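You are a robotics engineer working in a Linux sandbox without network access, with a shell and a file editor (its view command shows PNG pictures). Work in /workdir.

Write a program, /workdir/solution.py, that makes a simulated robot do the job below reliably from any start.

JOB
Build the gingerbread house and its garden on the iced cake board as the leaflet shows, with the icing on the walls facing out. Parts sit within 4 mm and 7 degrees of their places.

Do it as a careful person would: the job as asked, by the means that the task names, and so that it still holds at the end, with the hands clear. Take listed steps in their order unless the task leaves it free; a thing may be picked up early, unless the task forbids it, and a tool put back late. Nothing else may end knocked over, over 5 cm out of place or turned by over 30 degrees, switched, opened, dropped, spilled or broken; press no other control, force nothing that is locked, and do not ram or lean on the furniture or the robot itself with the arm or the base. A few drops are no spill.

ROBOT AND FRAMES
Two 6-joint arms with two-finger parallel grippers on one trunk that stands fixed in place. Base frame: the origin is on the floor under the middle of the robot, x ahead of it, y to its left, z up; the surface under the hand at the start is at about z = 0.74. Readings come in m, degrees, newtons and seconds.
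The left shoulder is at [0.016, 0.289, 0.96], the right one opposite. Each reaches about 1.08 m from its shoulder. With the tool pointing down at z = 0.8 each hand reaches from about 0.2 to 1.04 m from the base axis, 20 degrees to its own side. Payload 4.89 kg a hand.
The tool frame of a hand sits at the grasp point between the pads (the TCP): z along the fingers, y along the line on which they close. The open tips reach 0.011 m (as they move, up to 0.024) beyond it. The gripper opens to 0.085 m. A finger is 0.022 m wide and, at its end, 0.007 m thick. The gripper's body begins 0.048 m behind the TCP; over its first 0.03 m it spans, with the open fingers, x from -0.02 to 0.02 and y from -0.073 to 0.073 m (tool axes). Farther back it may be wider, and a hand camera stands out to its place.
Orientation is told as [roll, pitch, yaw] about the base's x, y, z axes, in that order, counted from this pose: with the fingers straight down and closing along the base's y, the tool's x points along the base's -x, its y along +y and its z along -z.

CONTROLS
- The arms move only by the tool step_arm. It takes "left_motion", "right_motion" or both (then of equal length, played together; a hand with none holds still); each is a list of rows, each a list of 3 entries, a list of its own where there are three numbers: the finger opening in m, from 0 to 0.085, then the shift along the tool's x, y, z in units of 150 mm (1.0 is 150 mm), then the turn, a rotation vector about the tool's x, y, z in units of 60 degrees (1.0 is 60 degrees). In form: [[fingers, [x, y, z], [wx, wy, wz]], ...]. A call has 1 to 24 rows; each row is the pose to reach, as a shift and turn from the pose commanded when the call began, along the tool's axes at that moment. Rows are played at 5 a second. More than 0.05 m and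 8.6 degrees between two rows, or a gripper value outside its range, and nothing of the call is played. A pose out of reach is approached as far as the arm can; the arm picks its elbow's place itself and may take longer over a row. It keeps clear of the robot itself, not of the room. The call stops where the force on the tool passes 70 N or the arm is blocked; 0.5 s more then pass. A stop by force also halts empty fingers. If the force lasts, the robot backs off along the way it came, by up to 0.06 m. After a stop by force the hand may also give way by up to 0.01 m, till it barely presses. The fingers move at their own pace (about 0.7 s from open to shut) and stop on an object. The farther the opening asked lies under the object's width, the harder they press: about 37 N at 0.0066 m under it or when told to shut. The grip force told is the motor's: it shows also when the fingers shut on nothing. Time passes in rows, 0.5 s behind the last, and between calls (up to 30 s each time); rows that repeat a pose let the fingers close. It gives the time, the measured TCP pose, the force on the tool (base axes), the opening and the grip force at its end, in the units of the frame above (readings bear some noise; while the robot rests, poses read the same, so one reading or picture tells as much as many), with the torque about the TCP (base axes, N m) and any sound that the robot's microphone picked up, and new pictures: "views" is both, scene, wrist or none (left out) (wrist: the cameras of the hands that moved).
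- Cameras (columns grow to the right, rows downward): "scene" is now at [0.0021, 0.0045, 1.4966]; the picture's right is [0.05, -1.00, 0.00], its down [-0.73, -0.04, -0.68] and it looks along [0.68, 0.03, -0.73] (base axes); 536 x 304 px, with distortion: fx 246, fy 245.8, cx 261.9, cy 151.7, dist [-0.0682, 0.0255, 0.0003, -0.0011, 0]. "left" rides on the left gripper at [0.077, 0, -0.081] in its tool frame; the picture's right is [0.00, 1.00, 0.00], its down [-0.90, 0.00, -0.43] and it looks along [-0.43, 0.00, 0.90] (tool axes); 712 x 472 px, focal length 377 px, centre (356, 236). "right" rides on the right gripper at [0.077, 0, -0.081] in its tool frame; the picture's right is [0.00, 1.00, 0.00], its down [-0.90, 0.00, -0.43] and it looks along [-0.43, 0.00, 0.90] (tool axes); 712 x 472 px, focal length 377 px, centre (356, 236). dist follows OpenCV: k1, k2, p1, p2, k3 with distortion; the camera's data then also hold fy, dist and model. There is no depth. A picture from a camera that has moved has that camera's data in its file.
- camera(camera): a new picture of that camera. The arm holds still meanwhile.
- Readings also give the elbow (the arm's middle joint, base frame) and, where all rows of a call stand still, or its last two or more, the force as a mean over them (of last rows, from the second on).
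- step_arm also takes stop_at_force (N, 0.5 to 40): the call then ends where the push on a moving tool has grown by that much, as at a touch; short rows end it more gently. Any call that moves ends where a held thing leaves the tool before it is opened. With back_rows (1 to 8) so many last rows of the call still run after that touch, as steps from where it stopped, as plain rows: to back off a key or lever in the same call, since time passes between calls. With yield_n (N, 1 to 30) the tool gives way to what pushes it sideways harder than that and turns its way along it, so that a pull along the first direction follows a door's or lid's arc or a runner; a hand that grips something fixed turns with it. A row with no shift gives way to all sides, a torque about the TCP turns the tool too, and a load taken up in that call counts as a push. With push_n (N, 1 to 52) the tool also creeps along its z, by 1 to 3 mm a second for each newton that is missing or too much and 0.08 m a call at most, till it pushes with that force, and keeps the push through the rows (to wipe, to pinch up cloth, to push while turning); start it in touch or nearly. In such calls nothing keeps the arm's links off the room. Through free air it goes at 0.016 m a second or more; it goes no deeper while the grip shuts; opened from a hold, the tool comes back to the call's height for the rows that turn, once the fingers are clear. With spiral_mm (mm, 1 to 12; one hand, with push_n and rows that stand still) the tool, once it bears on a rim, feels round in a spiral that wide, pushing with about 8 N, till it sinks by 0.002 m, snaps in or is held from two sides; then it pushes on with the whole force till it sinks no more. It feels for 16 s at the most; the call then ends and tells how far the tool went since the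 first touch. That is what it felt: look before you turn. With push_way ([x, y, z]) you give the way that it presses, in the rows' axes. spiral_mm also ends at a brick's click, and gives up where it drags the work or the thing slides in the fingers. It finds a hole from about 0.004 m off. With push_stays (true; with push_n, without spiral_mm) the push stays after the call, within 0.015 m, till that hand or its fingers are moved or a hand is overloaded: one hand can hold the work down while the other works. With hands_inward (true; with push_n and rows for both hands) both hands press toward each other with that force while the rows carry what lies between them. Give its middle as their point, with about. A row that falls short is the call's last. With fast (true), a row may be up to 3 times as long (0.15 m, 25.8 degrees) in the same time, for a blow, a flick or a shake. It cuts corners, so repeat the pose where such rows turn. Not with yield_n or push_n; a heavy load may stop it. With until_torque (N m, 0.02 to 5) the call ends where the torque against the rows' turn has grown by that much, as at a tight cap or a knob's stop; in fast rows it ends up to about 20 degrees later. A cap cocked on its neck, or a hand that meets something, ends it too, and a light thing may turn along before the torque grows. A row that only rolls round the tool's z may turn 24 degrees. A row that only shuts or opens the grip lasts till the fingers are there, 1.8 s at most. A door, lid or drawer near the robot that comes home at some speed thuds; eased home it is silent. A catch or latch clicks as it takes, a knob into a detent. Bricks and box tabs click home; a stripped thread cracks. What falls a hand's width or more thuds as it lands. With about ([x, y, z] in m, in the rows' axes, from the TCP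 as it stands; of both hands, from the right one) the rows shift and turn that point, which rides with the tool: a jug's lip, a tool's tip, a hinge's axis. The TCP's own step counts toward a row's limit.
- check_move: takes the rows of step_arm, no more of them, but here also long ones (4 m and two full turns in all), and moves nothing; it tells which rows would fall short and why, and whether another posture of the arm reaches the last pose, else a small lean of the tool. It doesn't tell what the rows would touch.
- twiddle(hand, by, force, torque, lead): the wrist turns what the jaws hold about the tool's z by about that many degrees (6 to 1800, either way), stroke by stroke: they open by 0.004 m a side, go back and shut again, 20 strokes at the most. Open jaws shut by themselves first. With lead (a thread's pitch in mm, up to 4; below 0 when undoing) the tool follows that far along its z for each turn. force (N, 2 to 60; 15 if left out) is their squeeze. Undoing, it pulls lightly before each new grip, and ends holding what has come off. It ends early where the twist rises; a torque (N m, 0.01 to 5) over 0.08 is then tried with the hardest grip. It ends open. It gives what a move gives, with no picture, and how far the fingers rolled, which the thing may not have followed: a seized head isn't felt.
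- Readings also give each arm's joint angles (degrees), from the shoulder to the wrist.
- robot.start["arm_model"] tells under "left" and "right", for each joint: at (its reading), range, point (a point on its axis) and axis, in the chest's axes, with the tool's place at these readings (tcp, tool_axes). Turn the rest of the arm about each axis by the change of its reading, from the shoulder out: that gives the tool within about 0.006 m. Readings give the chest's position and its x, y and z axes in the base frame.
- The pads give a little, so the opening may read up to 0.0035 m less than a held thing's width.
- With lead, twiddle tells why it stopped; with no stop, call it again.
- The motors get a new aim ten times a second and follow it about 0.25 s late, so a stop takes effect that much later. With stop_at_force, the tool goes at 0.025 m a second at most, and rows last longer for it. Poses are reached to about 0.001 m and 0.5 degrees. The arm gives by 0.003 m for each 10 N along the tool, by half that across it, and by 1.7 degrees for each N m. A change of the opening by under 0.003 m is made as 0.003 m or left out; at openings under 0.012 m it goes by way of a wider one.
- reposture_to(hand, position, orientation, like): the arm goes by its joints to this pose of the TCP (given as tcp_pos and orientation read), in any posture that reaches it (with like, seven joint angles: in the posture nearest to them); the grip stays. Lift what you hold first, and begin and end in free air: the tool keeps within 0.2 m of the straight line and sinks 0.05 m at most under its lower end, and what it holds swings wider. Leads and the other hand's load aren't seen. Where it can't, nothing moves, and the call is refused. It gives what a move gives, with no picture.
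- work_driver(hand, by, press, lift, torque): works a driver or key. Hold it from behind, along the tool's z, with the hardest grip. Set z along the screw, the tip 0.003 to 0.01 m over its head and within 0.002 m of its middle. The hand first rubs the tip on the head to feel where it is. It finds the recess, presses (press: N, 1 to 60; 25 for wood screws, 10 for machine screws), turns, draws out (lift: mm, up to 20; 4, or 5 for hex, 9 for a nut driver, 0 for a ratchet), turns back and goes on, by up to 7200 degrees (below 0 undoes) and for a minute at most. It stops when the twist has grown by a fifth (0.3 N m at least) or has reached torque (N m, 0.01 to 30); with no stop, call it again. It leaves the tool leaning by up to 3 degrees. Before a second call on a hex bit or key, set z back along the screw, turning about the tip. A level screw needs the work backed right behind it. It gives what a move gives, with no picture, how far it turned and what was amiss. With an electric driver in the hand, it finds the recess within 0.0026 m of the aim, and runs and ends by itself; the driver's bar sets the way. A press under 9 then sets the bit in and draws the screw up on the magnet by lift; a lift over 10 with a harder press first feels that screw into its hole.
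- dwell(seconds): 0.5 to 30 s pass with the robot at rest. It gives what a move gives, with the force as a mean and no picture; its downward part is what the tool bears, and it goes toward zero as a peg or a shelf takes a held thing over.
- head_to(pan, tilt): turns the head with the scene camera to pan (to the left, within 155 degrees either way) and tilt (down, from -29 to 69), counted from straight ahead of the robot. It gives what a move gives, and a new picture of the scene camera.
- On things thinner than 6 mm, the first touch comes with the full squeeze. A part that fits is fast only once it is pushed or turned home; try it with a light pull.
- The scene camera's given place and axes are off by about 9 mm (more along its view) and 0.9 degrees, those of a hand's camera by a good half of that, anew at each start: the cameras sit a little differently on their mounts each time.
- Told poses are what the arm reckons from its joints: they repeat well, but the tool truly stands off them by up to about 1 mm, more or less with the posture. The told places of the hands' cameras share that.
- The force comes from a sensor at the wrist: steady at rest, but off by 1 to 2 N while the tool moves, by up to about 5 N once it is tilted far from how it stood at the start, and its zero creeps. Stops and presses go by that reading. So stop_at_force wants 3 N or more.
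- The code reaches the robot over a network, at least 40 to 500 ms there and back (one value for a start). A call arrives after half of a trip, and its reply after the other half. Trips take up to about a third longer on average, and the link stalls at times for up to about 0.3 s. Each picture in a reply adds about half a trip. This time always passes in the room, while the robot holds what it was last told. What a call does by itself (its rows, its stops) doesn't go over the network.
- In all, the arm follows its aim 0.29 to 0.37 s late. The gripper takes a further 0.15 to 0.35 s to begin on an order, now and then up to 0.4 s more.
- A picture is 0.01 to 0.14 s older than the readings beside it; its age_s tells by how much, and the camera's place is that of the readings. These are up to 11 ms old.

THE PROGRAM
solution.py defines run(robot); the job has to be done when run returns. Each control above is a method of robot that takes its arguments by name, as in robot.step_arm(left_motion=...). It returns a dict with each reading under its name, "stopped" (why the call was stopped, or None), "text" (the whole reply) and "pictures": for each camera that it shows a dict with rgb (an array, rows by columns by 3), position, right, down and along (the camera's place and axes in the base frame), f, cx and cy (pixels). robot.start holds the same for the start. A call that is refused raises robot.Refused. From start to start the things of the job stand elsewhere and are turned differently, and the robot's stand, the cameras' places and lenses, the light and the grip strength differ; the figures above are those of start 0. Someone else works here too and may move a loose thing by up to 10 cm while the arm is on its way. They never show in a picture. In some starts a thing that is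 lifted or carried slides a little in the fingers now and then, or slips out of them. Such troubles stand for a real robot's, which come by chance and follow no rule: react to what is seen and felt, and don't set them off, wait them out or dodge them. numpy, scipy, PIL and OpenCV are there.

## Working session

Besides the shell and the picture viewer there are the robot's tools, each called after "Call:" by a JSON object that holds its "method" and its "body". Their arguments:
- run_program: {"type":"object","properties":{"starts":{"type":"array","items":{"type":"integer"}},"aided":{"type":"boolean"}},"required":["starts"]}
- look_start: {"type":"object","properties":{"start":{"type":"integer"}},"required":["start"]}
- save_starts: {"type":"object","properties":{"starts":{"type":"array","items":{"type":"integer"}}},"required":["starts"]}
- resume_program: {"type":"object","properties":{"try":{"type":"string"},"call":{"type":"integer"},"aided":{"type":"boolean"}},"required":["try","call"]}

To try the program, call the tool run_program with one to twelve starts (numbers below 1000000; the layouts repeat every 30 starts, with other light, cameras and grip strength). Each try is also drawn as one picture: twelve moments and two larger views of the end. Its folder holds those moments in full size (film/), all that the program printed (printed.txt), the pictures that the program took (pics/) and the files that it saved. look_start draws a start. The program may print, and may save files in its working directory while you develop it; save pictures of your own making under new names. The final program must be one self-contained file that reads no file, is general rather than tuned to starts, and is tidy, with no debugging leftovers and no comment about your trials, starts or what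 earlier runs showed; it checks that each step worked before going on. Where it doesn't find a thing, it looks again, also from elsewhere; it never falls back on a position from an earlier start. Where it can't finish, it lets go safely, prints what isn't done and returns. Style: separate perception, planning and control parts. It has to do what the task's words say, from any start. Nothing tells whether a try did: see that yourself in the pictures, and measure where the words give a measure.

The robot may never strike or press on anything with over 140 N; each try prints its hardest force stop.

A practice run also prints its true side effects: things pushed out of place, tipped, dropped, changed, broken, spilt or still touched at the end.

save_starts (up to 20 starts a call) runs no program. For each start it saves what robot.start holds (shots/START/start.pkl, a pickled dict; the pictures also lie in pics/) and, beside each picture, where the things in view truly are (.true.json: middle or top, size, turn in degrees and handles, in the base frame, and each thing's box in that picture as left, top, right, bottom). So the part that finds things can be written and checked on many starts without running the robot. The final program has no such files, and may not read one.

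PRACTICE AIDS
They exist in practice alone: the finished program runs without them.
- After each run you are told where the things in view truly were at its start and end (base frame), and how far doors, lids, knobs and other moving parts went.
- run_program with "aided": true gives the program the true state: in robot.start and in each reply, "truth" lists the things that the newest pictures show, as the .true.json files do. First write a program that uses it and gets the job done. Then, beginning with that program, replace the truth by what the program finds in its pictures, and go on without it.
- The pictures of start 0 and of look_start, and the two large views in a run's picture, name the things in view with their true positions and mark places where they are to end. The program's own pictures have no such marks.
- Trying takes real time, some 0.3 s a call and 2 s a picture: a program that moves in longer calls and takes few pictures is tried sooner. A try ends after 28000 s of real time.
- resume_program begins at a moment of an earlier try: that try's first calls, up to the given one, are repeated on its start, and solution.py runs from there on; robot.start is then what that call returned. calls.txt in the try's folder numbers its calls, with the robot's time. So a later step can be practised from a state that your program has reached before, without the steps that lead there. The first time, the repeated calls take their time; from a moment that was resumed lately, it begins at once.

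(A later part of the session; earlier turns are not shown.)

```bash
cd /workdir; cat src/40* src/50*
```

```text
# ======================================================================================
# Planning
# ======================================================================================

ROLL_LIMIT = 166        # degrees that the wrist may roll either way
AMPLE = 40              # clearances are counted in millimetres, and only up to this
HOVER = 12              # a carried part first stops so far short of meeting anything


class Kinematics:
    """The reach and the bulk of one arm, elbow up."""

    def __init__(self, model, chest):
        points = apply(chest, np.array(model["point"]))
        axes = np.array(model["axis"]) @ chest[:3, :3].T
        wrist = points[5] + axes[5] * ((points[6] - points[5]) @ axes[5])
        self.base = points[0]
        joints = np.array([points[1], points[3], points[4], wrist]) - self.base
        self.offsets = joints @ axes[1]
        in_plane = joints - np.outer(self.offsets, axes[1])
        self.upper, self.fore, self.wrist = np.linalg.norm(np.diff(in_plane, axis=0), axis=1)
        self.hand = np.linalg.norm(apply(chest, np.array(model["tcp"])) - wrist)

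    def posture(self, position, direction):
        """The wrist's middle, the normal of the arm's plane, and the wrist's forward axis."""
        wrist = position - self.hand * direction - self.base
        aside = np.arcsin(np.clip(self.offsets[3] / np.hypot(*wrist[:2]), -1, 1))
        normal = bearing(np.degrees(np.arctan2(wrist[1], wrist[0]) - aside) + 90)
        return wrist, normal, unit(np.cross(direction, normal))

    def roll(self, frame):
        forward = self.posture(frame[:3, 3], frame[:3, 2])[2]
        return np.degrees(np.arctan2(-forward @ frame[:3, 1], -forward @ frame[:3, 0]))

    def tool(self, position, direction, roll):
        """The tool's pose for a place, a direction of the fingers and a roll of the wrist."""
        forward = self.posture(position, direction)[2]
        axes = np.array([-forward, np.cross(forward, direction), direction]).T
        return pose(position, axes) @ turn(Z, -roll)

    def forearm_end(self, frame):
        wrist, normal, forward = self.posture(frame[:3, 3], frame[:3, 2])
        return wrist - self.wrist * forward - self.offsets[3] * normal, normal

    def slack(self, frame):
        """How many millimetres farther the arm could stretch with its elbow still bent."""
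        return (self.upper + self.fore - np.linalg.norm(self.forearm_end(frame)[0])) / MM - 6

    def reaches(self, frame):
        end, normal = self.forearm_end(frame)
        return (self.slack(frame) > 0 and np.linalg.norm(end) > 0.16
                and abs(frame[:3, 2] @ normal) < 0.93 and abs(self.roll(frame)) < ROLL_LIMIT + 6)

    def spheres(self, frame):
        """Centres and radii of spheres that fill the arm."""
        end, normal = self.forearm_end(frame)
        span = np.linalg.norm(end)
        along = (span ** 2 + self.upper ** 2 - self.fore ** 2) / (2 * span)
        out = np.sqrt(max(0, self.upper ** 2 - along ** 2))
        elbow = along * unit(end) + out * np.cross(unit(end), normal)
        inner, outer, _, last = np.outer(self.offsets, normal)
        wrist = frame[:3, 3] - self.hand * frame[:3, 2] - self.base
        links = [(inner, elbow + inner, 0.075, 6), (elbow + outer, end + outer, 0.055, 9),
                 (end + outer, end + last, 0.06, 4), (end + last, wrist, 0.06, 3),
                 (wrist, wrist + 0.07 * frame[:3, 2], 0.05, 3)]
        centres = np.vstack([np.linspace(a, b, count) for a, b, _, count in links]) + self.base
        return centres, np.concatenate([[radius] * count for *_, radius, count in links])


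def box_distance(points, opening):
    """The distance (mm) of each point, given in the tool frame, from the hand."""
    low, high = hand_boxes(opening)
    x, y, z = np.ascontiguousarray(points.T / MM, np.float32)
    squares = sum((values - np.clip(values, low[:, k, None], high[:, k, None])) ** 2
                  for k, values in enumerate((x, np.abs(y), z)))
    return np.sqrt(squares.min(0))


@dataclass
class Stance:
    """An arm at a pose, as something to keep clear of."""
    kinematics: Kinematics
    frame: np.ndarray
    opening: float

    def spheres(self):
        centres, radii = self.kinematics.spheres(self.frame)
        hand = apply(self.frame, hand_shape(self.opening).cloud)
        return np.vstack([centres, hand]), np.r_[radii, np.zeros(len(hand))]


class Room:
    """The free space for one arm: over the table, round the things on it, and not behind them."""

    def __init__(self, world, kinematics, stances=(), without=(), headroom=TRAY_HEIGHT, extra=()):
        self.kinematics = kinematics
        self.floor = world.table_z + headroom * MM
        points = np.vstack([body.cloud() for body in [*world.scene(), *extra] if body not in without])
        self.points = points[points[:, 2] > world.table_z + TRAY_HEIGHT * MM]
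        self.tree = cKDTree(self.points)
        spheres = [stance.spheres() for stance in stances] + [(np.zeros((1, 3)), [0])]
        self.centres, self.radii = (np.concatenate(column) for column in zip(*spheres))
        outline = np.vstack([body.cloud()[::7] for body in [world.board, *world.holders]])
        self.lanes = np.arange(-1, 1, 0.02)
        sideways = np.maximum(0, np.abs(self.lanes[:, None] - outline[:, 1]) - 0.08)
        self.back = np.max(outline[:, 0] - np.minimum(sideways, 0.04), axis=1) + 0.055
        self.back += np.maximum(0, np.abs(self.lanes - world.board.pose[1, 3]) - 0.33) * 2
        self.table_z = world.table_z

    def before_back(self, points):
        """How far (m) points are from the leaflet's space, which leans back behind the kit."""
        height = points[:, 2] - self.table_z
        ahead = np.interp(points[:, 1], self.lanes, self.back) + 0.3 * height - points[:, 0]
        return np.maximum(ahead, height - 0.3)

    def clearance(self, frame, opening, load=None):
        """The least room (mm) round an arm at a pose; load is a cloud in the tool frame."""
        local = apply(inverse(frame), self.points)
        local = local[(local[:, 2] < 0.065) & (np.abs(local[:, 1]) < 0.115)
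                      & (np.abs(local[:, 0] - 0.02) < 0.12)]
        centres, radii = self.kinematics.spheres(frame)
        corners = apply(frame, hand_shape(opening).corners)
        to_other = cdist(centres, self.centres) - self.radii
        beside = box_distance(apply(inverse(frame), self.centres), opening) * MM - self.radii
        gaps = [box_distance(local, opening) * MM, corners[:, 2] - self.floor,
                self.before_back(corners) + 0.01, self.before_back(centres) - radii + 0.01,
                self.tree.query(centres, distance_upper_bound=0.13)[0] - radii - 0.01,
                (centres[:, 2] - radii)[3:] - self.floor - 0.01,
                to_other.min(1) - radii - 0.02, beside - 0.02]
        if load is not None:
            load = apply(frame, load)
            to_other = cdist(load[::6], self.centres) - self.radii
            gaps += [self.tree.query(load, distance_upper_bound=AMPLE * MM)[0],
                     load[:, 2] - self.floor, self.before_back(load) + 0.01, to_other - 0.01]
        return min(np.min(values, initial=AMPLE * MM) for values in gaps) / MM


def sweep(kinematics, start, end, step):
    """Poses along a straight line; the wrist rolls the way that stays within its limits."""
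    rolls = kinematics.roll(start), kinematics.roll(end)

    def at(share):
        place, direction = (start[:3, k] + share * (end[:3, k] - start[:3, k]) for k in (3, 2))
        return kinematics.tool(place, unit(direction), rolls[0] + share * (rolls[1] - rolls[0]))

    probes = [at(share) for share in np.linspace(0, 1, 9)]
    distance, angle = np.max([gap(a, b) for a, b in zip(probes, probes[1:])], axis=0) * 8
    count = int(max(distance / (step * MM), angle / (step * 0.17))) + 1
    return [at((k + 1) / count) for k in range(count)]


def route(room, start, goal, openings, load=None):
    """The corners of the lowest free way from start to goal, or None."""
    kinematics = room.kinematics
    ends = [(frame[:2, 3], room.clearance(frame, opening, load))
            for frame, opening in zip((start, goal), openings)]

    def free(a, b, opening):
        frames = sweep(kinematics, a, b, 22)
        for frame in frames[1::2] + frames[::2]:
            wanted = min(18, *(min(3, 0.7 * room_there - 1) + 250 * np.linalg.norm(frame[:2, 3] - place)
                               for place, room_there in ends))
            if not kinematics.reaches(frame) or room.clearance(frame, opening, load) < wanted:
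                return False
        return True

    def above(frame, height):
        frame = pose(Z * max(0, height - frame[2, 3])) @ frame
        inward = unit((kinematics.base - frame[:3, 3]) * (1, 1, 0))
        return pose(inward * 1.3 * MM * max(0, 4 - kinematics.slack(frame))) @ frame

    lowest = min(start[2, 3], goal[2, 3])
    highest = max(start[2, 3], goal[2, 3], room.floor + 0.2)
    for inward in (0, 0.1, 0.2):
        for height in np.arange(lowest, highest + 0.13, 0.025):
            up, over = above(start, height), above(goal, height)
            across = sweep(kinematics, up, over, 22)
            middle = [pose(-inward * X) @ across[len(across) // 2]] * (inward > 0)
            corners = [start, up, *middle, over, goal]
            widths = [max(openings)] * (len(corners) - 2) + [openings[1]]
            legs = [leg for leg in zip(corners, corners[1:], widths) if np.any(leg[0] != leg[1])]
            if all(free(*leg) for leg in legs):
                return [leg[1] for leg in legs]
    return None


def load_cloud(shape, hold):
    """A held shape as a thin cloud in the tool frame."""
    return apply(hold, np.vstack([shape.corners, shape.cloud[thinned(shape.cloud, 7 * MM)]]))


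def stand_off(part_shape, grip):
    """How far (mm) a hand backs off from a grip for its tips to be well clear of the part."""
    points = apply(inverse(grip.frame), part_shape.cloud) / MM
    return tip_reach(grip.width) - points[np.abs(points[:, 0]) < 25, 2].min() + 18


def wide(grip):
    """The opening with which the fingers come to a grip and leave it."""
    return min(FULLY_OPEN, grip.width + 14)


@dataclass
class Plan:
    arm: object
    part: Part
    grip: Grip
    place: Place
    turn: float     # which of the equal poses at the place the part is to take
    cost: float


def pose_cost(room, frames, opening):
    """What speaks against an arm's taking these poses; infinite if it can't."""
    kinematics = room.kinematics
    if not all(kinematics.reaches(f) and abs(kinematics.roll(f)) < ROLL_LIMIT for f in frames):
        return np.inf
    clearance = min(room.clearance(frame, opening) for frame in frames)
    slack = min(kinematics.slack(frame) for frame in frames)
    if clearance < 0.5 or slack < 6:
        return np.inf
    return 8 / clearance + 25 / slack + (kinematics.roll(frames[0]) / 150) ** 4


def choose_plan(world, arms, place, parts):
    """The arm, part and grip that suit both the picking up and the putting in; or None."""
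    best, seat, kind = None, world.seat(place), place.kind
    for arm, part in itertools.product(arms, parts):
        room = Room(world, arm.kinematics, without=[part])
        detour = (6 * np.linalg.norm((part.middle() - arm.kinematics.base) * (0.3, 1, 0))
                  + 6 * np.linalg.norm(part.middle() - seat[:3, 3]))
        for grip in sorted(kind.grips, key=lambda grip: grip.cost):
            bound = (best.cost if best else np.inf) - detour - grip.cost
            if bound <= 0:
                break
            back, pick = shift(z=-stand_off(kind.shape, grip)), part.pose @ grip.frame
            picking = pose_cost(room, [pick, pick @ back, shift(z=40) @ pick], wide(grip))
            for angle in kind.turns if picking < bound else ():
                put, hover = (seat @ shift(z=height) @ turn(Z, angle) @ grip.frame
                              for height in (0, kind.entry + HOVER))
                cost = picking + abs(arm.kinematics.roll(pick) - arm.kinematics.roll(put)) / 200
                if cost < bound:
                    cost += pose_cost(room, [put, put @ back, hover], wide(grip))
                if cost < bound:
                    best, bound = Plan(arm, part, grip, place, angle, cost + detour + grip.cost), cost
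    return best


def looking_at(target, azimuth, elevation, distance):
    """The pose of a hand camera that looks along a bearing and down at a target."""
    cosine, sine, _ = bearing(elevation)
    along, right = cosine * bearing(azimuth) - sine * Z, bearing(azimuth + 90)
    return pose(target - distance * along, np.array([right, np.cross(along, right), along]).T)


def viewpoints(room, arm, bodies, scene, hands, other_eye):
    """Tool poses from which an arm's camera sees each of the bodies well, the best first."""
    target = np.mean([body.middle() for body in bodies], axis=0)

    def worth(frame):
        if not (room.kinematics.reaches(frame) and room.clearance(frame, FULLY_OPEN) > 24):
            return 0
        camera = Camera(arm.lens, frame @ arm.mount.pose,
                        [*hands, Body(hand_shape(FULLY_OPEN), frame)])
        area = min(camera.exposure(body, [*scene, body], spread_out(body, 120))[1].sum()
                   for body in bodies)
        sight = unit(target - camera.pose[:3, 3])
        stereo = np.linalg.norm(np.cross(sight, unit(target - other_eye)))
        way = gap(frame, arm.pose)[0]
        return (np.sqrt(area) * (0.4 + stereo) * (sight @ camera.pose[:3, 2]) ** 4
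                / (1 + 0.6 * way + 0.1 * (way > 0)))

    options = [(worth(arm.pose), arm.pose)]
    for azimuth, elevation in itertools.product(range(-140, 141, 20), (22, 34, 48)):
        for distance in (0.22, 0.26, 0.31, 0.38):
            eye = looking_at(target, azimuth, elevation, distance)
            frame = eye @ inverse(arm.mount.pose)
            if arm.outward * (eye[1, 3] - target[1]) > -0.09:
                options.append((worth(frame), frame))
                if options[-1][0]:
                    break
    return [frame for score, frame in sorted(options, key=lambda option: -option[0]) if score]


# ======================================================================================
# Control
# ======================================================================================

class Trouble(Exception):
    """A step didn't work out."""


def steps(start, goal, speed):
    """The rows of a straight move at so many millimetres a second."""
    distance, angle = gap(start, goal)
    count = int(max(5 * distance / MM / speed, angle / 3)) + 1
    twist = turn_vector(start[:3, :3].T @ goal[:3, :3])
    return [pose(start[:3, 3] + share * (goal - start)[:3, 3], start[:3, :3] @ spin(share * twist))
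            for share in np.arange(1, count + 1) / count]


class Arm:
    """One arm with its gripper and camera."""

    def __init__(self, robot, side):
        start = robot.start
        self.robot, self.side = robot, side
        self.outward = 1 if side == "left" else -1
        chest = pose(start["chest position"], np.array(start["chest axes"]).T)
        self.kinematics = Kinematics(start["arm_model"][side], chest)
        self.offset = np.eye(4)     # from the told pose to the one that the camera bears out
        self.load = self.hold = None
        self.read(start)
        self.opening = min(FULLY_OPEN, round(self.width))
        self.lens = self.picture or robot.camera(camera=side)["pictures"][side]
        self.mount = Body(None, inverse(self.pose) @ camera_pose(self.lens))
        self.neutral = neutral_colour(self.lens)

    def read(self, reply):
        angles = Rotation.from_euler("xyz", reply[self.side + "_orientation"], degrees=True)
        self.told = pose(reply[self.side + "_tcp_pos"], angles.as_matrix() * (-1, 1, -1))
        self.width = reply[self.side + "_opening"] / MM
        self.squeeze = reply[self.side + "_gripper_force"]
        self.picture = (reply.get("pictures") or {}).get(self.side)
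        if self.load:
            self.load.pose = self.pose @ self.hold

    @property
    def pose(self):
        return self.told @ self.offset

    def stance(self):
        return Stance(self.kinematics, self.pose, round(self.width))

    def hand(self):
        return Body(hand_shape(round(self.width)), self.pose)

    def play(self, frames, guard=None, look=False):
        """Moves through poses, one a row. True unless a touch of guard newtons ended it."""
        frames = list(frames) + list(frames[-1:]) * (2 if look else 1)
        origin = self.pose
        while frames:
            batch, frames = frames[:21], frames[21:]
            moves = [inverse(origin) @ frame for frame in batch]
            rows = [[self.opening * MM, (move[:3, 3] / 0.15).tolist(),
                     (np.degrees(turn_vector(move[:3, :3])) / 60).tolist()] for move in moves]
            options = {self.side + "_motion": rows}
            if guard:
                options["stop_at_force"] = guard
            if look and not frames:
                options["views"] = "wrist"
            reply = self.robot.step_arm(**options)
            self.read(reply)
            stopped = reply["stopped"] or ""
            if "left the tool" in stopped:
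                if self.load:
                    name, self.load = self.load.kind.name, None
                    raise Trouble(f"the {name} slipped out of the fingers")
                stopped = ""
            if stopped and guard:
                self.picture = None
                return False
            distance, angle = gap(self.pose, batch[-1])
            if stopped or distance > 8 * MM or angle > 3:
                raise Trouble(f"the {self.side} arm didn't get through: {stopped}")
            origin = batch[-1]
        return True

    def follow(self, corners, opening=None, look=False):
        """Travels through free air."""
        self.opening = opening or self.opening
        frames = []
        for a, b in zip([self.pose, *corners], corners):
            frames += frames[-1:] + sweep(self.kinematics, a, b, 36 if self.load else 47)
        self.play(frames or [self.pose], look=look)

    def glide(self, goal, speed, guard=None, look=False):
        """A short straight move at so many millimetres a second."""
        return self.play(steps(self.pose, goal, speed), guard, look)

    def settle(self, goal, speed, guard):
        """Glides to a pose and takes up what the arm falls short of it."""
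        for _ in range(3):
            if not self.glide(goal, speed, guard):
                return False
            distance, angle = gap(self.pose, goal)
            if distance < 0.5 * MM and angle < 0.4:
                break
        return True

    def fingers(self, opening):
        self.opening = opening
        self.play([self.pose])

    def pinch(self, grip):
        """Shuts just enough, as the parts are brittle. True if the part is then held."""
        ask = grip.width - (0.65 if grip.width < 10 else 1.15)
        for attempt in range(8):
            if attempt:
                self.fingers(min(FULLY_OPEN, grip.width + 7 + 0.37 * attempt))
            self.fingers(ask)
            if self.squeeze > grip.force * (1 - 0.07 * attempt):
                return abs(self.width - grip.width) < 2.5
            if self.width < grip.width - 1.3 and self.squeeze < 0.4:
                break
        return False
```

```bash
cd /workdir; cat src/60*; cat dev/debug.py
```

```text
# ======================================================================================
# The job
# ======================================================================================

class Builder:
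    def __init__(self, robot):
        self.robot = robot
        self.world = World()
        self.arms = [Arm(robot, "left"), Arm(robot, "right")]
        self.headroom = 125     # over the table, till all that stands on it has been found

    def other(self, arm):
        return self.arms[arm is self.arms[0]]

    # ---- moving and looking ----------------------------------------------------------

    def room(self, arm, stances=(), extra=()):
        return Room(self.world, arm.kinematics, [self.other(arm).stance(), *stances],
                    [arm.load], self.headroom, extra)

    def try_travel(self, arm, goals, opening=None, look=False):
        """Takes an arm to the first of the goals to which there is a free way."""
        room = self.room(arm)
        load = load_cloud(arm.load.shape, arm.hold) if arm.load else None
        openings = round(arm.width), round(opening or arm.width)
        for goal in goals:
            if arm.kinematics.reaches(goal) and room.clearance(goal, openings[1], load) > 0:
                corners = route(room, arm.pose, goal, openings, load)
                if corners is not None:
                    arm.offset = np.eye(4)
                    arm.follow(corners, opening, look)
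                    return True
        return False

    def travel(self, arm, goals, opening=None, look=False):
        if not self.try_travel(arm, goals, opening, look):
            self.park(self.other(arm))
            if not self.try_travel(arm, goals, opening, look):
                raise Trouble(f"the {arm.side} arm has no free way")

    def park(self, arm):
        """Takes an arm up and to its own side, clear of the board."""
        goals = []
        for back, out, up in itertools.product((0.12, 0.2), (0.4, 0.3), (0.26, 0.33)):
            place = self.world.board.pose[:3, 3] + (-back, arm.outward * out, up)
            place[0] = max(place[0], 0.42)
            goals.append(arm.kinematics.tool(place, -Z, np.clip(arm.kinematics.roll(arm.pose), -90, 90)))
        return self.try_travel(arm, goals)

    def view(self, arm):
        picture = arm.picture or self.robot.camera(camera=arm.side)["pictures"][arm.side]
        arm.picture = None
        return View(picture, arm.pose @ arm.mount.pose, arm.neutral, [a.hand() for a in self.arms])

    def look_around(self, arm, target, angles):
        """Views of a point from about these (azimuth, elevation, distance), as far as they can be had."""
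        views = []
        for azimuth, elevation, distance in angles:
            goals = [looking_at(target, azimuth * share, elevation + steeper, distance + farther)
                     @ inverse(arm.mount.pose) for share, steeper, farther
                     in itertools.product((1, 0.7, 0.4), (0, -12, 12, -24), (0, 0.05))]
            room = self.room(arm)
            goals = [goal for goal in goals if room.clearance(goal, FULLY_OPEN) > 12]
            if self.try_travel(arm, goals, FULLY_OPEN, look=True):
                views.append(self.view(arm))
        return views

    # ---- finding the kit -------------------------------------------------------------

    def find_board(self):
        """A first, rough place for the board, from the head's camera."""
        world, picture = self.world, self.robot.start["pictures"]["scene"]
        for pan, tilt in ((0, 48), (30, 50), (-30, 50), (0, 65), (0, 48)):
            view = View(picture, camera_pose(picture), neutral_colour(picture),
                        [arm.hand() for arm in self.arms])
            world.board.pose = board_candidate([view], world.board.shape, (0.65, 0), 0.6,
                                               TABLE_Z + BOARD_HEIGHT * MM)
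            if world.board.pose is not None:
                return
            for arm in self.arms:
                aside = (0.5, 0.45 * arm.outward, TABLE_Z + 0.35)
                arm.follow([arm.kinematics.tool(np.array(aside), -Z, 0)])
            picture = self.robot.head_to(pan=pan, tilt=tilt)["pictures"]["scene"]
        raise Trouble("the cake board is nowhere to be seen")

    def adjust(self, seen, bodies, freedoms, reaches, millimetres):
        """Fits bodies to the views of both hands, and with them how each camera sits."""
        views = sum(seen.values(), [])
        mounts = [Freedom(millimetres, millimetres / 8, (arm.mount.pose, [arm.mount]),
                          *((view.pose, [view]) for view in own)) for arm, own in seen.items()]
        postures = [own_freedom(view, 0.4, 0.06) for view in views]
        fit(views, bodies, self.world.scene(), freedoms + mounts + postures, reaches)

    def calibrate(self, arm, seen):
        """Looks at the board from several sides to learn its place and the camera's."""
        board, side = self.world.board, arm.outward
        for distance in (0.3, 0.36):
            angles = [(25 * side, 46, distance), (-35 * side, 75, distance),
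                      (-60 * side, 42, distance + 0.03), (-115 * side, 50, distance)]
            views = self.look_around(arm, board.pose[:3, 3], angles)
            starts = [board.pose]
            if not seen:
                found = board_candidate(views, board.shape, board.pose[:2, 3], 0.3, board.pose[2, 3])
                starts = [(board.pose if found is None else found) @ turn(Z, a) for a in (0, 180)]
            things = [board, arm.mount, *views]
            before, results = [thing.pose for thing in things[1:]], []
            for start in starts:
                for thing, frame in zip(things, [start, *before]):
                    thing.pose = frame
                spread = ((1, 1, 0.3), (0.01, 0.01, 0.3)) if seen else ((15, 15, 1), (0.01, 0.01, 4))
                self.adjust({arm: views}, [board], [own_freedom(board, *spread)], (24, 14, 8, 4, 2), 6)
                results.append((agreement(views, board, [board]), [thing.pose for thing in things]))
            score, frames = max(results, key=lambda result: result[0])
            for thing, frame in zip(things, frames):
                thing.pose = frame
            if score > 0.6 and len(views) > 2:
                seen[arm] = views
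                return
            arm.mount.pose = before[0]
        raise Trouble(f"the {arm.side} camera can't make out the board")

    def search(self, carvings):
        """Adds to the stock the lacking parts that these carvings show."""
        world, carvings = self.world, [carving for carving in carvings if carving.views]
        for rack in RACKS:
            slots = [(world.kinds[name], x, y) for name, x, y in rack]
            if not any(holder.shape is slots[0][0].holder for holder in world.holders):
                parts, holders = find_rack(carvings, slots, world.table_z)
                world.stock += parts
                world.holders += holders
        for kind in world.kinds.values():
            if world.lacking(kind) > 0:
                for part in find_parts(carvings, kind, world.lacking(kind), world.scene(), world.table_z):
                    world.stock.append(part)
                    world.holders += holder_of(part)

    def look_beside_board(self, arm, ahead=0.0, out=0.33, twist=0):
        centre = self.world.board.pose[:3, 3] + (ahead, arm.outward * out, 0.02)
        angles = [((azimuth + twist) * arm.outward, elevation, 0.36)
                  for azimuth, elevation in ((-65, 55), (-15, 72), (10, 48), (55, 55))]
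        return Carving(self.look_around(arm, centre, angles), centre, 0.26)

    def survey(self):
        world, seen = self.world, {}
        self.find_board()
        self.park(self.arms[1])
        for round_ in ((0, 0.33, 0), (-0.1, 0.38, 20), (0.08, 0.28, -20)):
            carvings = []
            for arm in self.arms:
                if arm not in seen:
                    self.calibrate(arm, seen)
                carvings.append(self.look_beside_board(arm, *round_))
                seen[arm] = seen[arm] + carvings[-1].views
            self.search(carvings)
            if not any(world.lacking(kind) for kind in world.kinds.values()):
                break
        freedoms = [level_freedom(part.middle(), [part], (2, 2, 0.5), 2) for part in world.stock]
        freedoms.append(own_freedom(world.board, (1, 1, 0.3), (0.02, 0.02, 0.3)))
        self.adjust(seen, [world.board, *world.stock], freedoms, (3, 2), 1.5)
        self.headroom = TRAY_HEIGHT

    # ---- measuring on the board ------------------------------------------------------

    def measure(self, arms, loose=(), play=0.5):
        """Looks with these hands and brings the site, the hands and their loads up to date."""
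        world, seen = self.world, {arm: self.view(arm) for arm in arms}
        views, scene, site = list(seen.values()), world.scene(), world.site()
        loads = [arm.load for arm in arms if arm.load]

        def freedoms():
            return [Freedom((1, 1, 0.05), (0.01, 0.01, 0.4), (world.board.pose, site)),
                    *(Freedom(0.7, 0.12, (view.pose, [view] + [arm.load] * bool(arm.load)))
                      for arm, view in seen.items())]

        shared = freedoms()
        fit(views, site, scene, shared, (6, 3))
        for arm in arms:
            if arm.load:
                find_in_hand(views, arm, scene)
                shared.append(hold_freedom(arm, 0.5))
        shared += [level_freedom(part.middle(), [part], play, 1.5 * play) for part in loose]
        fit(views, site + loads, scene, shared, (6, 3, 2) if play > 1 else (3, 2))
        for arm, view in seen.items():
            arm.offset = inverse(arm.told) @ view.pose @ inverse(arm.mount.pose)
            if arm.load:
                arm.hold = inverse(arm.pose) @ arm.load.pose
        return views

    # ---- one part --------------------------------------------------------------------

    def post_watcher(self, plan):
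        """Brings the other hand to where its camera will see the part go in."""
        arm, watcher, kind = plan.arm, self.other(plan.arm), plan.part.kind
        seat = self.world.seat(plan.place) @ turn(Z, plan.turn)
        ghost = Body(kind.shape, seat @ shift(z=kind.entry + HOVER))
        put, hover = seat @ plan.grip.frame, ghost.pose @ plan.grip.frame
        away = put @ shift(z=-stand_off(kind.shape, plan.grip))
        stances = [Stance(arm.kinematics, frame, wide(plan.grip))
                   for frame in (put, away, shift(z=30) @ hover)]
        goals = viewpoints(self.room(watcher, stances, [ghost]), watcher,
                           [ghost, Body(kind.shape, seat)], self.world.scene(),
                           [Body(hand_shape(round(plan.grip.width)), hover)],
                           (hover @ arm.mount.pose)[:3, 3])
        if not self.try_travel(watcher, goals[:6], FULLY_OPEN):
            raise Trouble(f"the {watcher.side} hand finds no place to watch from")

    def fetch(self, plan):
        """Looks at the part once more from just over it, grips it and lifts it."""
        arm, part, grip = plan.arm, plan.part, plan.grip
        back = shift(z=-stand_off(part.shape, grip))
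        self.travel(arm, [part.pose @ grip.frame @ back], wide(grip))
        self.post_watcher(plan)
        view, scene = self.view(arm), self.world.scene()
        fit([view], [part], scene, [level_freedom(part.middle(), [part], (2, 2, 0.4), (0.5, 0.5, 2))],
            (8, 4, 3, 2))
        if agreement([view], part, scene) * coverage([view], part, scene) < 0.3:
            raise Trouble(f"the {part.kind.name} isn't where it was")
        goal = part.pose @ grip.frame
        if not (arm.glide(goal @ shift(z=-4), 25, 5) and arm.settle(goal, 15, 5) and arm.pinch(grip)):
            arm.fingers(wide(grip))
            arm.glide(arm.pose @ back, 40)
            raise Trouble(f"the fingers got no hold of the {part.kind.name}")
        arm.load, arm.hold = part, between_pads(inverse(arm.pose) @ part.pose, grip)
        if part.kind.give:
            part.shape = part.kind.shape.squashed(arm.hold[1, :3], part.kind.give)
        start = arm.pose
        arm.play([shift(z=height) @ start for height in (1.5, 4, 8, 13, 19, 26, 33, 40)])

    def put_in(self, plan):
        """Carries the part over its place, lines it up and lowers it till it sits."""
        world, arm, part, place = self.world, plan.arm, plan.part, plan.place
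        kind, supports = part.kind, [world.built[support] for support in place.supports]
        hover = world.seat(place) @ turn(Z, plan.turn) @ shift(z=kind.entry + HOVER)
        self.travel(arm, [hover @ inverse(arm.hold)], look=True)

        def seat():
            return nearest_turn(kind, world.seat(place), part.pose)

        def tool(height, aside=(0, 0)):
            return seat() @ shift(*aside, height) @ inverse(arm.hold)

        def short_of_seat():
            foot = kind.shape.corners * (len(kind.turns) <= 2)
            return (apply(inverse(seat()) @ part.pose, foot) - foot)[:, 2].max() / MM

        for aside in ((0, 0), (0, 0), (1, 0), (-1, 0), (0, 1), (0, -1)):
            self.measure(self.arms, supports)
            if gap(arm.pose, tool(kind.entry + HOVER))[1] > 3:
                arm.glide(tool(kind.entry + HOVER), 25, 4, look=True)
                self.measure(self.arms, supports)
            if arm.settle(tool(kind.entry + 3, aside), 20, 4):
                near, home = tool(2, aside), tool(-0.3, aside)
                arm.play(steps(arm.pose, near, 12) + steps(near, home, 5), 3.5, look=True)
            self.measure(self.arms, supports)
            if short_of_seat() < 1.6:
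                return
            arm.glide(tool(kind.entry + 6), 20, look=True)
        raise Trouble(f"the {kind.name} doesn't go into its place")

    def let_go(self, plan):
        world, arm, part = self.world, plan.arm, plan.part
        arm.load, part.shape = None, part.kind.shape
        arm.fingers(wide(plan.grip) - 4)
        world.stock.remove(part)
        world.built[plan.place] = part
        arm.glide(arm.pose @ shift(z=-stand_off(part.shape, plan.grip)), 50, look=True)
        views = self.measure(self.arms, [part], play=2)
        distance, angle = world.misfit(plan.place, part)
        if distance > 3.3 or angle > 6 or coverage(views, part, world.scene()) < 0.6:
            print(f"The {part.kind.name} sits {distance:.1f} mm and {angle:.0f} degrees off.")

    def fill(self, place):
        parts = [part for part in self.world.stock if part.kind is place.kind]
        plan = choose_plan(self.world, self.arms, place, parts)
        if not plan:
            raise Trouble(f"no hand can take a {place.kind.name} to its place")
        self.fetch(plan)
        self.put_in(plan)
        self.let_go(plan)

    def build(self):
        self.survey()
        for place in self.world.places:
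            if all(support in self.world.built for support in place.supports):
                try:
                    self.fill(place)
                except Trouble as trouble:
                    print(f"Trouble: {trouble}.")
                    if any(arm.load for arm in self.arms):
                        return
        for arm in self.arms:
            self.park(arm)


def run(robot):
    Builder(robot).build()


# ---- practice-only logging ----
import pickle as _pk, time as _tm
np.set_printoptions(precision=1, suppress=True, linewidth=200)
def _six(T): return np.r_[T[:3, 3] * 1000, np.degrees(turn_vector(T[:3, :3]))]
class _Rec:
    def __init__(s, r):
        s.r = r; s.start = r.start; s.Refused = r.Refused; s.n = 0; s.t = 0
        s.f = None; s.log = []; s.put('start', {}, r.start)
    def put(s, name, kw, o):
        s.log.append((s.n, name, {k: (v[-1], len(v)) if k.endswith('motion') else v for k, v in kw.items()}, {**{k: v for k, v in o.items() if k not in ('text',)}, 'pictures': {c: {k: v for k, v in p.items() if k != 'rgb'} for c, p in (o.get('pictures') or {}).items()}}))
    def __getattr__(s, name):
        def call(**kw):
            o = getattr(s.r, name)(**kw); s.n += 1; s.t = o.get('time_s', s.t); s.put(name, kw, o)
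            for c, p in (o.get('pictures') or {}).items(): p['tag'] = f'{s.n:03d}_{c}'
            if o.get('stopped') or o.get('heard'): _log('   !', (o.get('stopped') or '')[:90], o.get('heard'), o.get('left_force'), o.get('right_force'))
            return o
        return call
_R = None; _SN = []
def _log(*a): print(f'[{_R.n} {_R.t:.0f}s c{_tm.process_time():.0f}]', *a, flush=True)
def _after(cls, name, f):
    old = getattr(cls, name)
    def new(s, *a, **k):
        r = old(s, *a, **k); f(s, r, *a, **k); return r
    setattr(cls, name, new)
def _snap(b, label, views):
    w = b.world
    ent = (label, [(v.tag, v.pose, v.neutral, [(next(o for o in range(86) if hand_boxes(o)[0][0, 1] * MM >= h.shape.solids[0].vertices[:, 1].min() - 1e-6), h.pose) for h in v.hands]) for v in views], w.board.pose,
           [(p.kind.name, p.pose, 'built') for p in w.built.values()] + [(p.kind.name, p.pose, 'held' if any(a.load is p for a in b.arms) else 'stock') for p in w.stock],
           [(next(k.name for k in w.kinds.values() if k.holder is h.shape), h.pose) for h in w.holders])
    _SN.append(ent)
def _v(s, r, picture, frame, neutral, *a, **k): s.tag = picture.get('tag'); s.neutral = neutral
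_after(View, '__init__', _v)
def _cal(b, r, arm, seen): _log('calib', arm.side, _six(inverse(pose([.077, 0, -.081], np.array([[0, 1, 0], [-.9026, 0, -.4305], [-.4305, 0, .9026]]).T)) @ arm.mount.pose), 'board', _six(b.world.board.pose), round(agreement(seen[arm], b.world.board, [b.world.board]), 2)); _snap(b, 'calib', seen[arm])
_after(Builder, 'calibrate', _cal)
def _se(b, r, cs, *a, **k):
    for c in cs:
        views = c.views; centre = c.grid.mean((0, 1))[:2]
        sc = b.world.scene(); _log('search', len(views), ' '.join(f'{p.kind.name[:6]}:{merit(views, p, sc):.2f}' for p in b.world.stock if np.abs(p.middle()[:2] - centre).max() < .26)); _snap(b, 'search', views)
_after(Builder, 'search', _se)
def _su(b, r):
    for p in b.world.stock: print('   ', p.kind.name, p.middle() * 1000, _six(p.pose)[3:])
_after(Builder, 'survey', _su)
_cp = choose_plan
def choose_plan(world, arms, place, parts, *a, **k):
    global _PL
    p = _PL = _cp(world, arms, place, parts, *a, **k)
    if p: _log('PLAN', world.places.index(place), place.kind.name, p.arm.side, 'lean', round(np.degrees(np.arccos(np.clip(-p.grip.frame[2, 2], -1, 1)))), 'at', p.grip.frame[:3, 3] * 1000, 'rolls', round(p.arm.kinematics.roll(p.part.pose @ p.grip.frame)), round(p.arm.kinematics.roll(world.seat(place) @ turn(Z, p.turn) @ p.grip.frame)), 'cost', round(p.cost, 1))
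    return p
_after(Arm, 'fingers', lambda s, r, o: o < s.width + .5 and o < 33 and s.squeeze + (o < 13) > .9 and _log('   fingers', round(o, 2), round(s.width, 1), s.squeeze))
def _vw(b, r, arm): b.lastview = r
_after(Builder, 'view', _vw)
_pi = Arm.pinch
def _pinch(s, grip):
    if _PL and not _B.other(s).load:
        sc = _B.world.scene(); v = [_B.lastview]; _snap(_B, 'pick ' + _PL.part.kind.name, v)
        _log('   pick agr', round(agreement(v, _PL.part, sc), 2), 'cov', round(coverage(v, _PL.part, sc), 2), 'err', _six(inverse(_PL.part.pose @ grip.frame) @ s.pose))
    return _pi(s, grip)
Arm.pinch = _pinch
def _me(b, views, arms, *a, **k):
    w = b.world; sc = w.scene(); p = _PL.part if _PL else None; _snap(b, 'measure ' + (p.kind.name if p else ''), views)
    if p not in sc: return
    _log('   rel', _six(inverse(nearest_turn(p.kind, w.seat(_PL.place), p.pose)) @ p.pose), 'slid', _six(_PL.arm.hold @ _PL.grip.frame) if _PL.arm.load else np.array(w.misfit(_PL.place, p)),
         'agr', *[f'{agreement([v], p, sc):.2f}' for v in views], 'cov', f'{coverage(views, p, sc):.2f}', 'board', *[f'{agreement([v], w.board, sc):.2f}' for v in views], 'off', *[f'{np.linalg.norm(a.offset[:3, 3]) * 1000:.1f}' for a in arms])
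_after(Builder, 'measure', _me)
def _bi(b, r, *a):
    global _B; _B = b
_after(Builder, '__init__', _bi)
_run = run; _PL = None
def run(robot):
    global _R
    _R = _Rec(robot)
    try: _run(_R)
    except BaseException:
        if getattr(robot, 'offline', 0): raise
        import traceback; print(traceback.format_exc()); _NOTES.append(traceback.format_exc()[-300:])
    _log('END built', len(_B.world.built))
    if not getattr(robot, 'offline', 0):
        import zlib, base64
        z = base64.b85encode(zlib.compress(_pk.dumps((_R.log, _SN)), 9)).decode()
        for i in range(0, len(z), 4000): _print('@@' + z[i:i + 4000])
        _print((' ' * 500 + '\n') * 8 + '\n'.join(_NOTES[-14:]))
_NOTES = []; _print = print
def print(*a, **k):
    s = ' '.join(map(str, a)); _print(s, **k)
    if s[:1] not in '[ ' or 'END' in s or 'crash' in s: _NOTES.append(s[:150])
```

```bash
cd /workdir; cat dev/mock.py; cat dev/ed.py dev/mk.sh; ls runs/014_start33 runs/014_start33/pics | head -30; grep -c '^@@' runs/014_start33/printed.txt; grep -v '^@@' runs/014_start33/printed.txt | cut -c1-200 | head -70
```

```text
import sys
exec(open('/workdir/dev/lib.py').read())
RGB={WHITE:(1.25,1.25,1.22),BLACK:(.17,.16,.15),LAWN:(.7,.92,.53),STONE:(.7,.47,.36),GINGER:(.85,.54,.32),CHOCOLATE:(.5,.38,.33),AMBER:(.9,.65,.34),GREEN:(.31,.58,.34),RED:(1.2,.42,.35),YELLOW:(1.25,1.03,.24)}
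NOM=pose([.077,0,-.081],np.array([[0,1,0],[-.9026,0,-.4305],[-.4305,0,.9026]]).T); NOM[:3,:3]=Rotation.from_matrix(NOM[:3,:3]).as_matrix()
def iced(k):
    ex=[]
    for side,(x0,x1),(z0,z1),on in k.icing:
        if on:
            for s in (-1,1):
                for z in np.linspace(z0+1,z1-1,3): ex.append(block((min(s*x0,s*x1),side*4-.5,z-1.4),(max(s*x0,s*x1),side*4+.5,z+1.4),WHITE))
                for x in np.linspace(x0+1,x1-1,2): ex.append(block((s*x-1.2,side*4-.5,z0),(s*x+1.2,side*4+.5,z1),WHITE))
    return Shape(k.shape.solids+ex) if ex else k.shape
class Mock:
    offline=True
    class Refused(Exception): pass
    def __init__(s,n,events=()):
        s.rng=np.random.default_rng(n); st=pickle.load(open(f'/workdir/shots/{n%30}/start.pkl','rb')); s.st=st; s.events=list(events)
        s.K=make_kinds(); s.places=make_places(s.K); s.board,s.parts=true_layout(n,s.K,board_shape()); s.holders=[h for p in s.parts for h in holder_of(p)]; s.look={k:iced(k) for k in s.K.values()}
        H=('left','right'); s.cmd={h:told(st,h) for h in H}; s.tcp=dict(s.cmd); s.open={h:85. for h in H}; s.held={h:None for h in H}; s.t=0; s.pics=0; s.calls=0; s.store={}
        s.mount={h:NOM@pose(s.rng.normal(0,.004,3),spin(s.rng.normal(0,.006,3))) for h in H}; s.kin={h:Kinematics(st['arm_model'][h],pose([0,0,.96])) for h in H}
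        s.start={**st,**s.reply(H)}; s.start['pictures']['scene']=st['pictures']['scene']; s.hits=[]
    def true(s,h): p=s.tcp[h][:3,3]; return pose(.0005*np.sin(p[[1,2,0]]*7+(h=='left')*2+s.tcp[h][:3,0]))@s.tcp[h]
    def pic(s,h):
        s.pics+=1; T=s.tcp[h]@NOM; d=dict(position=T[:3,3],right=T[:3,0],down=T[:3,1],along=T[:3,2],f=376.8,cx=356.,cy=236.,rgb=np.zeros((472,712,3)))
        col,own,sh=render(Camera(d,s.true(h)@s.mount[h]),[s.board]+s.holders+[Body(s.look[p.kind],p.pose) for p in s.parts]+[Body(hand_shape(round(s.open[g])),s.true(g)) for g in s.tcp],2)
        im=np.array([RGB[c] for c in range(10)]+[(1,1,1)],np.float32)[col]*sh[:,:,None]
        im=cv2.GaussianBlur(cv2.resize(im,(712,472),interpolation=cv2.INTER_AREA),(0,0),.7)*np.float32([180,170,158]); d['rgb']=np.clip(im,0,255).astype(np.uint8); s.store[f'{s.calls:03d}_{h}']=cv2.imencode('.png',d['rgb'][:,:,::-1])[1]; return d
    def reply(s,cams=(),stopped=None):
        o=dict(stopped=stopped,time_s=s.t,pictures={h:s.pic(h) for h in cams})
        for h,T in s.tcp.items():
            o[h+'_tcp_pos']=np.round(T[:3,3],4).tolist(); o[h+'_orientation']=np.round(Rotation.from_matrix(T[:3,:3]*(-1,1,-1)).as_euler('xyz',degrees=True),1).tolist()
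            o[h+'_opening']=s.open[h]*MM; o[h+'_gripper_force']=3.5*bool(s.held[h]); o[h+'_force']=[0,0,0]
        return o
    def camera(s,camera): s.t+=.4; s.calls+=1; return s.reply([camera])
    def step_arm(s,views=None,stop_at_force=None,**kw):
        s.calls+=1; (k,rows),=kw.items(); h=k[:-7]; C=s.cmd[h]; assert len(rows)<=24; prev=np.eye(4); stopped=None
        for op,d,w in rows:
            D=pose(np.array(d)*.15,spin(np.radians(np.array(w)*60))); a,b=gap(prev,D); prev=D
            if a>.05 or b>8.6 or not 0<=op<=.085: raise s.Refused(f'{a} {b} {op}')
        for op,d,w in rows:
            T=C@pose(np.array(d)*.15,spin(np.radians(np.array(w)*60))); moved=gap(T,s.cmd[h])[0]; s.t+=max(.2,moved/.025*bool(stop_at_force)); op/=MM
            if s.kin[h].slack(T)<-6 or abs(s.kin[h].roll(T))>175: print('MOCK unreachable',h); break
            if moved>1e-5 or gap(T,s.cmd[h])[1]>.01: s.tcp[h]=pose(-.0005*unit(T[:3,3]-s.cmd[h][:3,3])+s.rng.normal(0,.0001,3))@T
            s.cmd[h]=T; F=s.true(h)
            if s.held[h]:
                p,hold=s.held[h]; p.pose=F@hold
                if op>s.open[h]+1:
                    s.held[h]=None; s.open[h]=op
                    if not any(s.held.values()): s.settle(p)
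            elif op<s.open[h]:
                was=s.open[h]; s.open[h]=op; s.t+=.5
                for p in s.parts:
                    L=apply(inverse(F),p.cloud())/MM; L=L[(abs(L[:,0])<11)&(L[:,2]<tip_reach(op))&(L[:,2]>tip_reach(op)-38)&(abs(L[:,1])<was/2)]
                    if len(L) and np.ptp(L[:,1])>op:
                        g=min(p.kind.grips+getattr(p.kind,'spare_grips',[]),key=lambda g:gap(p.pose@g.frame,F)[1]+gap(p.pose@g.frame,F)[0]*1000); s.open[h]=g.width-.2; hold=inverse(F)@p.pose
                        s.held[h]=(p,between_pads(hold,g) if len(p.kind.turns)<3 else shift(y=-(L[:,1].max()+L[:,1].min())/2)@hold)
            else: s.open[h]=op
            for e in list(s.events):
                r=e(s,h)
                if r: s.events.remove(e); stopped=r if isinstance(r,str) else None
            for p in s.parts:
                if s.held[h] and p is s.held[h][0]: continue
                if np.linalg.norm(p.middle()-F[:3,3])<.22:
                    if box_distance(apply(inverse(F),p.cloud()),round(s.open[h])).min()<.01: s.hits.append((s.calls,h,p.kind.name))
                    if s.held[h] and not stop_at_force and moved>.009 and cKDTree(p.cloud()).query(s.held[h][0].cloud()[::3],distance_upper_bound=.003)[0].min()<.003: s.hits.append((s.calls,'load',p.kind.name))
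            if stopped: break
        s.t+=.8; return s.reply([h] if views else [],stopped)
    def settle(s,p):
        for pl in s.places:
            if pl.kind is p.kind:
                I=nearest_turn(p.kind,s.board.pose@pl.pose,p.pose); e=six(inverse(I)@p.pose)
                if np.linalg.norm(e[:3])<6: s.errs.append(np.abs(e)); p.pose=I@shift(*np.clip(e[:2],-.6,.6),0); return
        print('MOCK let go elsewhere',p.kind.name,six(p.pose))
if __name__=='__main__':
    exec(open('/workdir/dev/debug.py').read())
    for n in map(int,sys.argv[1:]):
        m=Mock(n); m.errs=[]; t=time.time(); run(m); print('MOCK',n,'placed',len(m.errs),'maxerr',np.max(m.errs,0) if m.errs else 0,'sim',round(m.t),'pics',m.pics,'calls',m.calls,'hits',sorted(set(m.hits)),'real',round(time.time()-t),flush=True)
        pickle.dump((m.store,_SN),open('/tmp/mock.pkl','wb')); _SN.clear()
def sub(f,a,b):
    f=f if '/' in f else __import__('glob').glob(f'/workdir/src/{f}*.py')[0]
    s=open(f).read(); assert s.count(a)==1,(f,a,s.count(a)); open(f,'w').write(s.replace(a,b))
def between(f,a,b,new):
    f=f if '/' in f else __import__('glob').glob(f'/workdir/src/{f}*.py')[0]
    s=open(f).read(); assert s.count(a)==1,(f,a,s.count(a)); i=s.index(a); j=s.index(b,i+1) if b else len(s); open(f,'w').write(s[:i]+new+s[j:])
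cd /workdir
python - "$@" <<'P'
import glob,sys
s='\n\n\n'.join(open(f).read().strip('\n') for f in sorted(glob.glob('src/*.py')))+'\n'
for a in sys.argv[1:]: s+=open(a).read()
open('solution.py','w').write(s); compile(s,'s','exec'); print(len(s.splitlines()),'lines')
P
runs/014_start33:
calls.txt
film
film.png
pics
printed.txt
solution.py

runs/014_start33/pics:
000_left.json
000_left.png
000_right.json
000_right.png
000_scene.json
000_scene.png
002_left.json
002_left.png
004_left.json
004_left.png
005_left.json
005_left.png
007_left.json
007_left.png
008_left.json
008_left.png
010_left.json
010_left.png
011_left.json
011_left.png
013_left.json
0
[5 15s c4] calib left [-1.5  4.7  0.3  0.2 -1.   0.3] board [687.5 -84.5 748.7  -0.   -0.   90. ] 0.92
[13 42s c5] calib right [-1.6 -0.2 -3.3  0.6  0.3  0.2] board [687.1 -84.4 748.6  -0.   -0.   90. ] 0.87
[17 54s c17] search 4 side w:0.87 side w:0.91 door g:0.95 window:1.21 roof p:0.97 ridge :0.89
[17 54s c18] search 4 low tr:0.64 low tr:0.65 fence:0.38 tall t:0.71 tall t:0.72 fence:0.38 yellow:0.66 chimne:0.69 green :0.75 red gu:0.72 lollip:0.89 roof p:0.94
    side wall [623.3 286.2 780.6] [ -0.1  -0.3 -92.9]
    side wall [673.3 283.7 780.6] [  0.3  -0.4 -92.8]
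    door gable [732.7 280.8 798.7] [  0.   -0.2 -92.9]
    window gable [793.3 277.8 798.7] [  0.1  -0.1 -92.9]
    low tree half [ 760.3 -294.8  780.1] [  0.3  -0.6 -89.9]
    low tree half [ 760.3 -379.9  779.9] [  0.   -0.3 -90.3]
    fence [ 760.3 -464.8  767.8] [  0.9   0.3 -89.5]
    tall tree half [ 810.2 -294.8  789.1] [ -0.2  -0.1 -90.2]
    tall tree half [ 810.3 -379.9  789. ] [ -0.1   0.  -90.4]
    fence [ 810.2 -464.9  767.9] [ -0.2   0.6 -89.8]
    yellow gumdrop [ 695.5 -279.8  777.5] [  0.8  -1.1 -90.2]
    chimney [ 695.4 -329.6  786.6] [ -0.9  -2.5 -90. ]
    green gumdrop [ 695.6 -379.9  777.6] [  0.9  -0.2 -90. ]
    red gumdrop [ 695.6 -429.8  777.3] [  0.9  -0.3 -90. ]
    lollipop [ 697.3 -479.9  794.2] [  0.    0.3 -89.7]
    roof panel [550.4 289.9 760.6] [ -0.3  -0.  -92.8]
    roof panel [ 596.8 -435.7  760.8] [  -0.1    0.7 -176.3]
    ridge bar [566.7 157.7 762.8] [-0.3 -0.1 28. ]
[17 54s c20] PLAN 0 side wall left lean 0 at [-0.  0. 67.] rolls -93 33 cost 5.5
[25 88s c21]    pick agr 0.94 cov 1.0 err [ 0.1  0.   0.6  0.4 -0.2 -0.1]
[26 90s c21]    fingers 6.35 6.8 1.7
[28 94s c21]    fingers 6.35 6.8 2.8
[32 103s c22]    rel [-0.6  0.2 20.8  0.6  0.4 -0.1] slid [-0.6 -0.1 -1.2 -0.4  0.5  0. ] agr 0.94 0.95 cov 0.94 board 0.95 0.90 off 0.4 0.2
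[36 110s c22]    rel [ 0.8 -0.   0.1 -0.1 -0.1 -0.1] slid [-0.5 -0.1 -0.9 -0.7  0.4  0. ] agr 0.86 0.97 cov 0.94 board 0.95 0.90 off 0.2 0.1
[39 115s c22]    rel [ 0.7 -0.1 -0.5  0.3  0.  -0.1] slid [0.9 0.3] agr 0.94 0.96 cov 0.94 board 0.96 0.90 off 0.3 0.2
[39 115s c22] PLAN 1 side wall left lean 0 at [ 0. -0. 67.] rolls 87 27 cost 6.6
[46 130s c23]    pick agr 0.97 cov 1.0 err [ 0.6  0.  -0.1 -0.2 -0.3 -0.3]
[47 132s c23]    fingers 6.35 6.8 3.2
[50 139s c23]    rel [ 0.4 -0.3 22.1 -0.4 -0.3  0.1] slid [-0.5 -0.1 -0.3 -0.4  0.4  0. ] agr 0.96 0.76 cov 0.95 board 0.95 0.89 off 0.2 0.2
[53 144s c24]    rel [-0.2  0.5 -0.5  0.3  0.  -0.4] slid [-0.5 -0.1  0.3 -0.3  0.4 -0. ] agr 0.87 0.89 cov 0.94 board 0.96 0.88 off 0.1 0.2
[56 149s c24]    rel [ 0.   0.4 -0.6  0.1 -0.1 -0.4] slid [0.7 0.5] agr 0.92 0.91 cov 0.97 board 0.94 0.88 off 0.2 0.2
[56 149s c24] PLAN 2 window gable left lean 0 at [-0.  0. 94.] rolls -92 -58 cost 5.5
[62 165s c24]    pick agr 0.93 cov 1.0 err [ 0.3 -0.  -0.   0.1 -0.1 -0.1]
[63 167s c24]    fingers 6.35 7.1 0.0
[65 170s c25]    fingers 6.35 6.8 0.5
[67 174s c25]    fingers 6.35 6.8 1.7
[69 177s c25]    fingers 6.35 6.8 2.9
[72 186s c25]    rel [ 0.7  0.4 75.3 -0.2  0.1 -0. ] slid [-0.4  0.1 -0.   0.1  0.1 -0.1] agr 0.95 0.94 cov 0.93 board 0.91 0.90 off 0.2 0.2
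[78 199s c26]    rel [-0.2  0.3 -0.1  0.2  0.1  0.5] slid [-0.4  0.1  0.5 -0.   0.1 -0.2] agr 0.84 0.91 cov 0.96 board 0.91 0.93 off 0.2 0.1
[81 205s c26]    rel [-0.1  0.1 -0.1  0.1  0.1  0.3] slid [0.6 0.7] agr 0.92 0.92 cov 0.96 board 0.91 0.93 off 0.3 0.1
[81 205s c26] PLAN 3 door gable left lean 0 at [ 0. -0. 94.] rolls 87 -61 cost 5.5
[88 221s c27]    pick agr 0.94 cov 1.0 err [-0.4  0.  -0.2 -0.2  0.1 -0.3]
[89 223s c27]    fingers 6.35 6.8 2.6
[93 235s c28]    rel [ 0.1  0.2 74.2 -0.2 -0.1 -0.2] slid [ 0.2  0.1  0.3 -0.2 -0.2 -0. ] agr 0.93 0.97 cov 0.95 board 0.90 0.76 off 0.3 0.5
[99 249s c28]    rel [-0.2 -0.1  0.3 -0.2  0.   0.3] slid [ 0.2  0.   0.3 -0.2  0.  -0.1] agr 0.92 0.96 cov 0.97 board 0.92 0.82 off 0.4 0.5
[102 254s c29]    rel [-0.2  0.   0.2  0.  -0.   0.2] slid [1.  0.7] agr 0.92 0.94 cov 0.97 board 0.88 0.83 off 0.4 0.5
[102 254s c29] PLAN 4 ridge bar left lean 0 at [-0.  0. 31.] rolls 42 30 cost 5.2
[110 274s c30]    pick agr 0.98 cov 1.0 err [-0.2 -0.4  0.3 -0.2 -0.3  0.3]
[111 276s c30]    fingers 14.85 16.1 2.1
[114 282s c30]    rel [ 1.3  0.3 24.3 -0.2 -0.1  0.4] slid [ 0.4 -0.  -0.6  0.3  0.1  0. ] agr 0.80 0.70 cov 0.97 board 0.90 0.94 off 0.3 0.1
[118 289s c31]    rel [ 0.3 -0.2 -0.3  0.3  0.2 -0.1] slid [-0.2 -0.  -0.4  0.2  0.   0. ] agr 0.79 0.79 cov 0.97 board 0.90 0.92 off 0.3 0.1
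[121 294s c32]    rel [-0.1  0.6 -0.8  1.6  0.2 -0. ] slid [1.  1.6] agr 0.86 0.84 cov 0.97 board 0.86 0.93 off 0.2 0.1
[121 294s c32] PLAN 5 roof panel right lean 0 at [-0.  0. 32.] rolls -159 1 cost 6.7
[127 315s c33]    pick agr 0.9 cov 0.97 err [-0.1  0.2 -0.3  0.   0.2  0. ]
[128 317s c33]    fingers 20.85 21.7 1.3
[130 320s c33]    fingers 20.85 21.7 2.0
[132 324s c33]    fingers 20.85 21.7 2.5
[136 337s c34]    rel [-0.3  0.1 25.9  0.4 -0.4 -0.1] slid [ 0.8 -0.  -0.3 -0.4 -0.  -0. ] agr 0.74 0.85 cov 0.84 board 0.83 0.92 off 0.2 0.4
[141 346s c34]    rel [-0.1 -0.3 -0.2 -0.3  0.1  0. ] slid [ 0.7 -0.2 -0.1 -0.2  0.1  0.1] agr 0.63 0.74 cov 0.85 board 0.85 0.92 off 0.2 0.3
[144 351s c35]    rel [-0.3 -0.9 -0.3 -0.2 -0.  -0.1] slid [1.3 0.5] agr 0.72 0.77 cov 0.96 board 0.84 0.93 off 0.1 0.4
[144 351s c35] PLAN 6 roof panel left lean 0 at [ 0. -0. 32.] rolls 87 18 cost 5.6
[150 370s c36]    pick agr 0.94 cov 0.97 err [ 0.2  0.1 -0.3 -0.2  0.   0.1]
[151 372s c36]    fingers 20.85 21.7 1.4
[153 376s c36]    fingers 20.85 21.7 1.6
[155 379s c36]    fingers 20.85 21.7 2.2
[158 387s c37]    rel [-0.6 -1.5 23.9 -0.3 -0.2  0.5] slid [-0.2  0.  -0.2 -0.1  0.1 -0. ] agr 0.89 0.73 cov 0.96 board 0.93 0.86 off 0.8 0.4
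```

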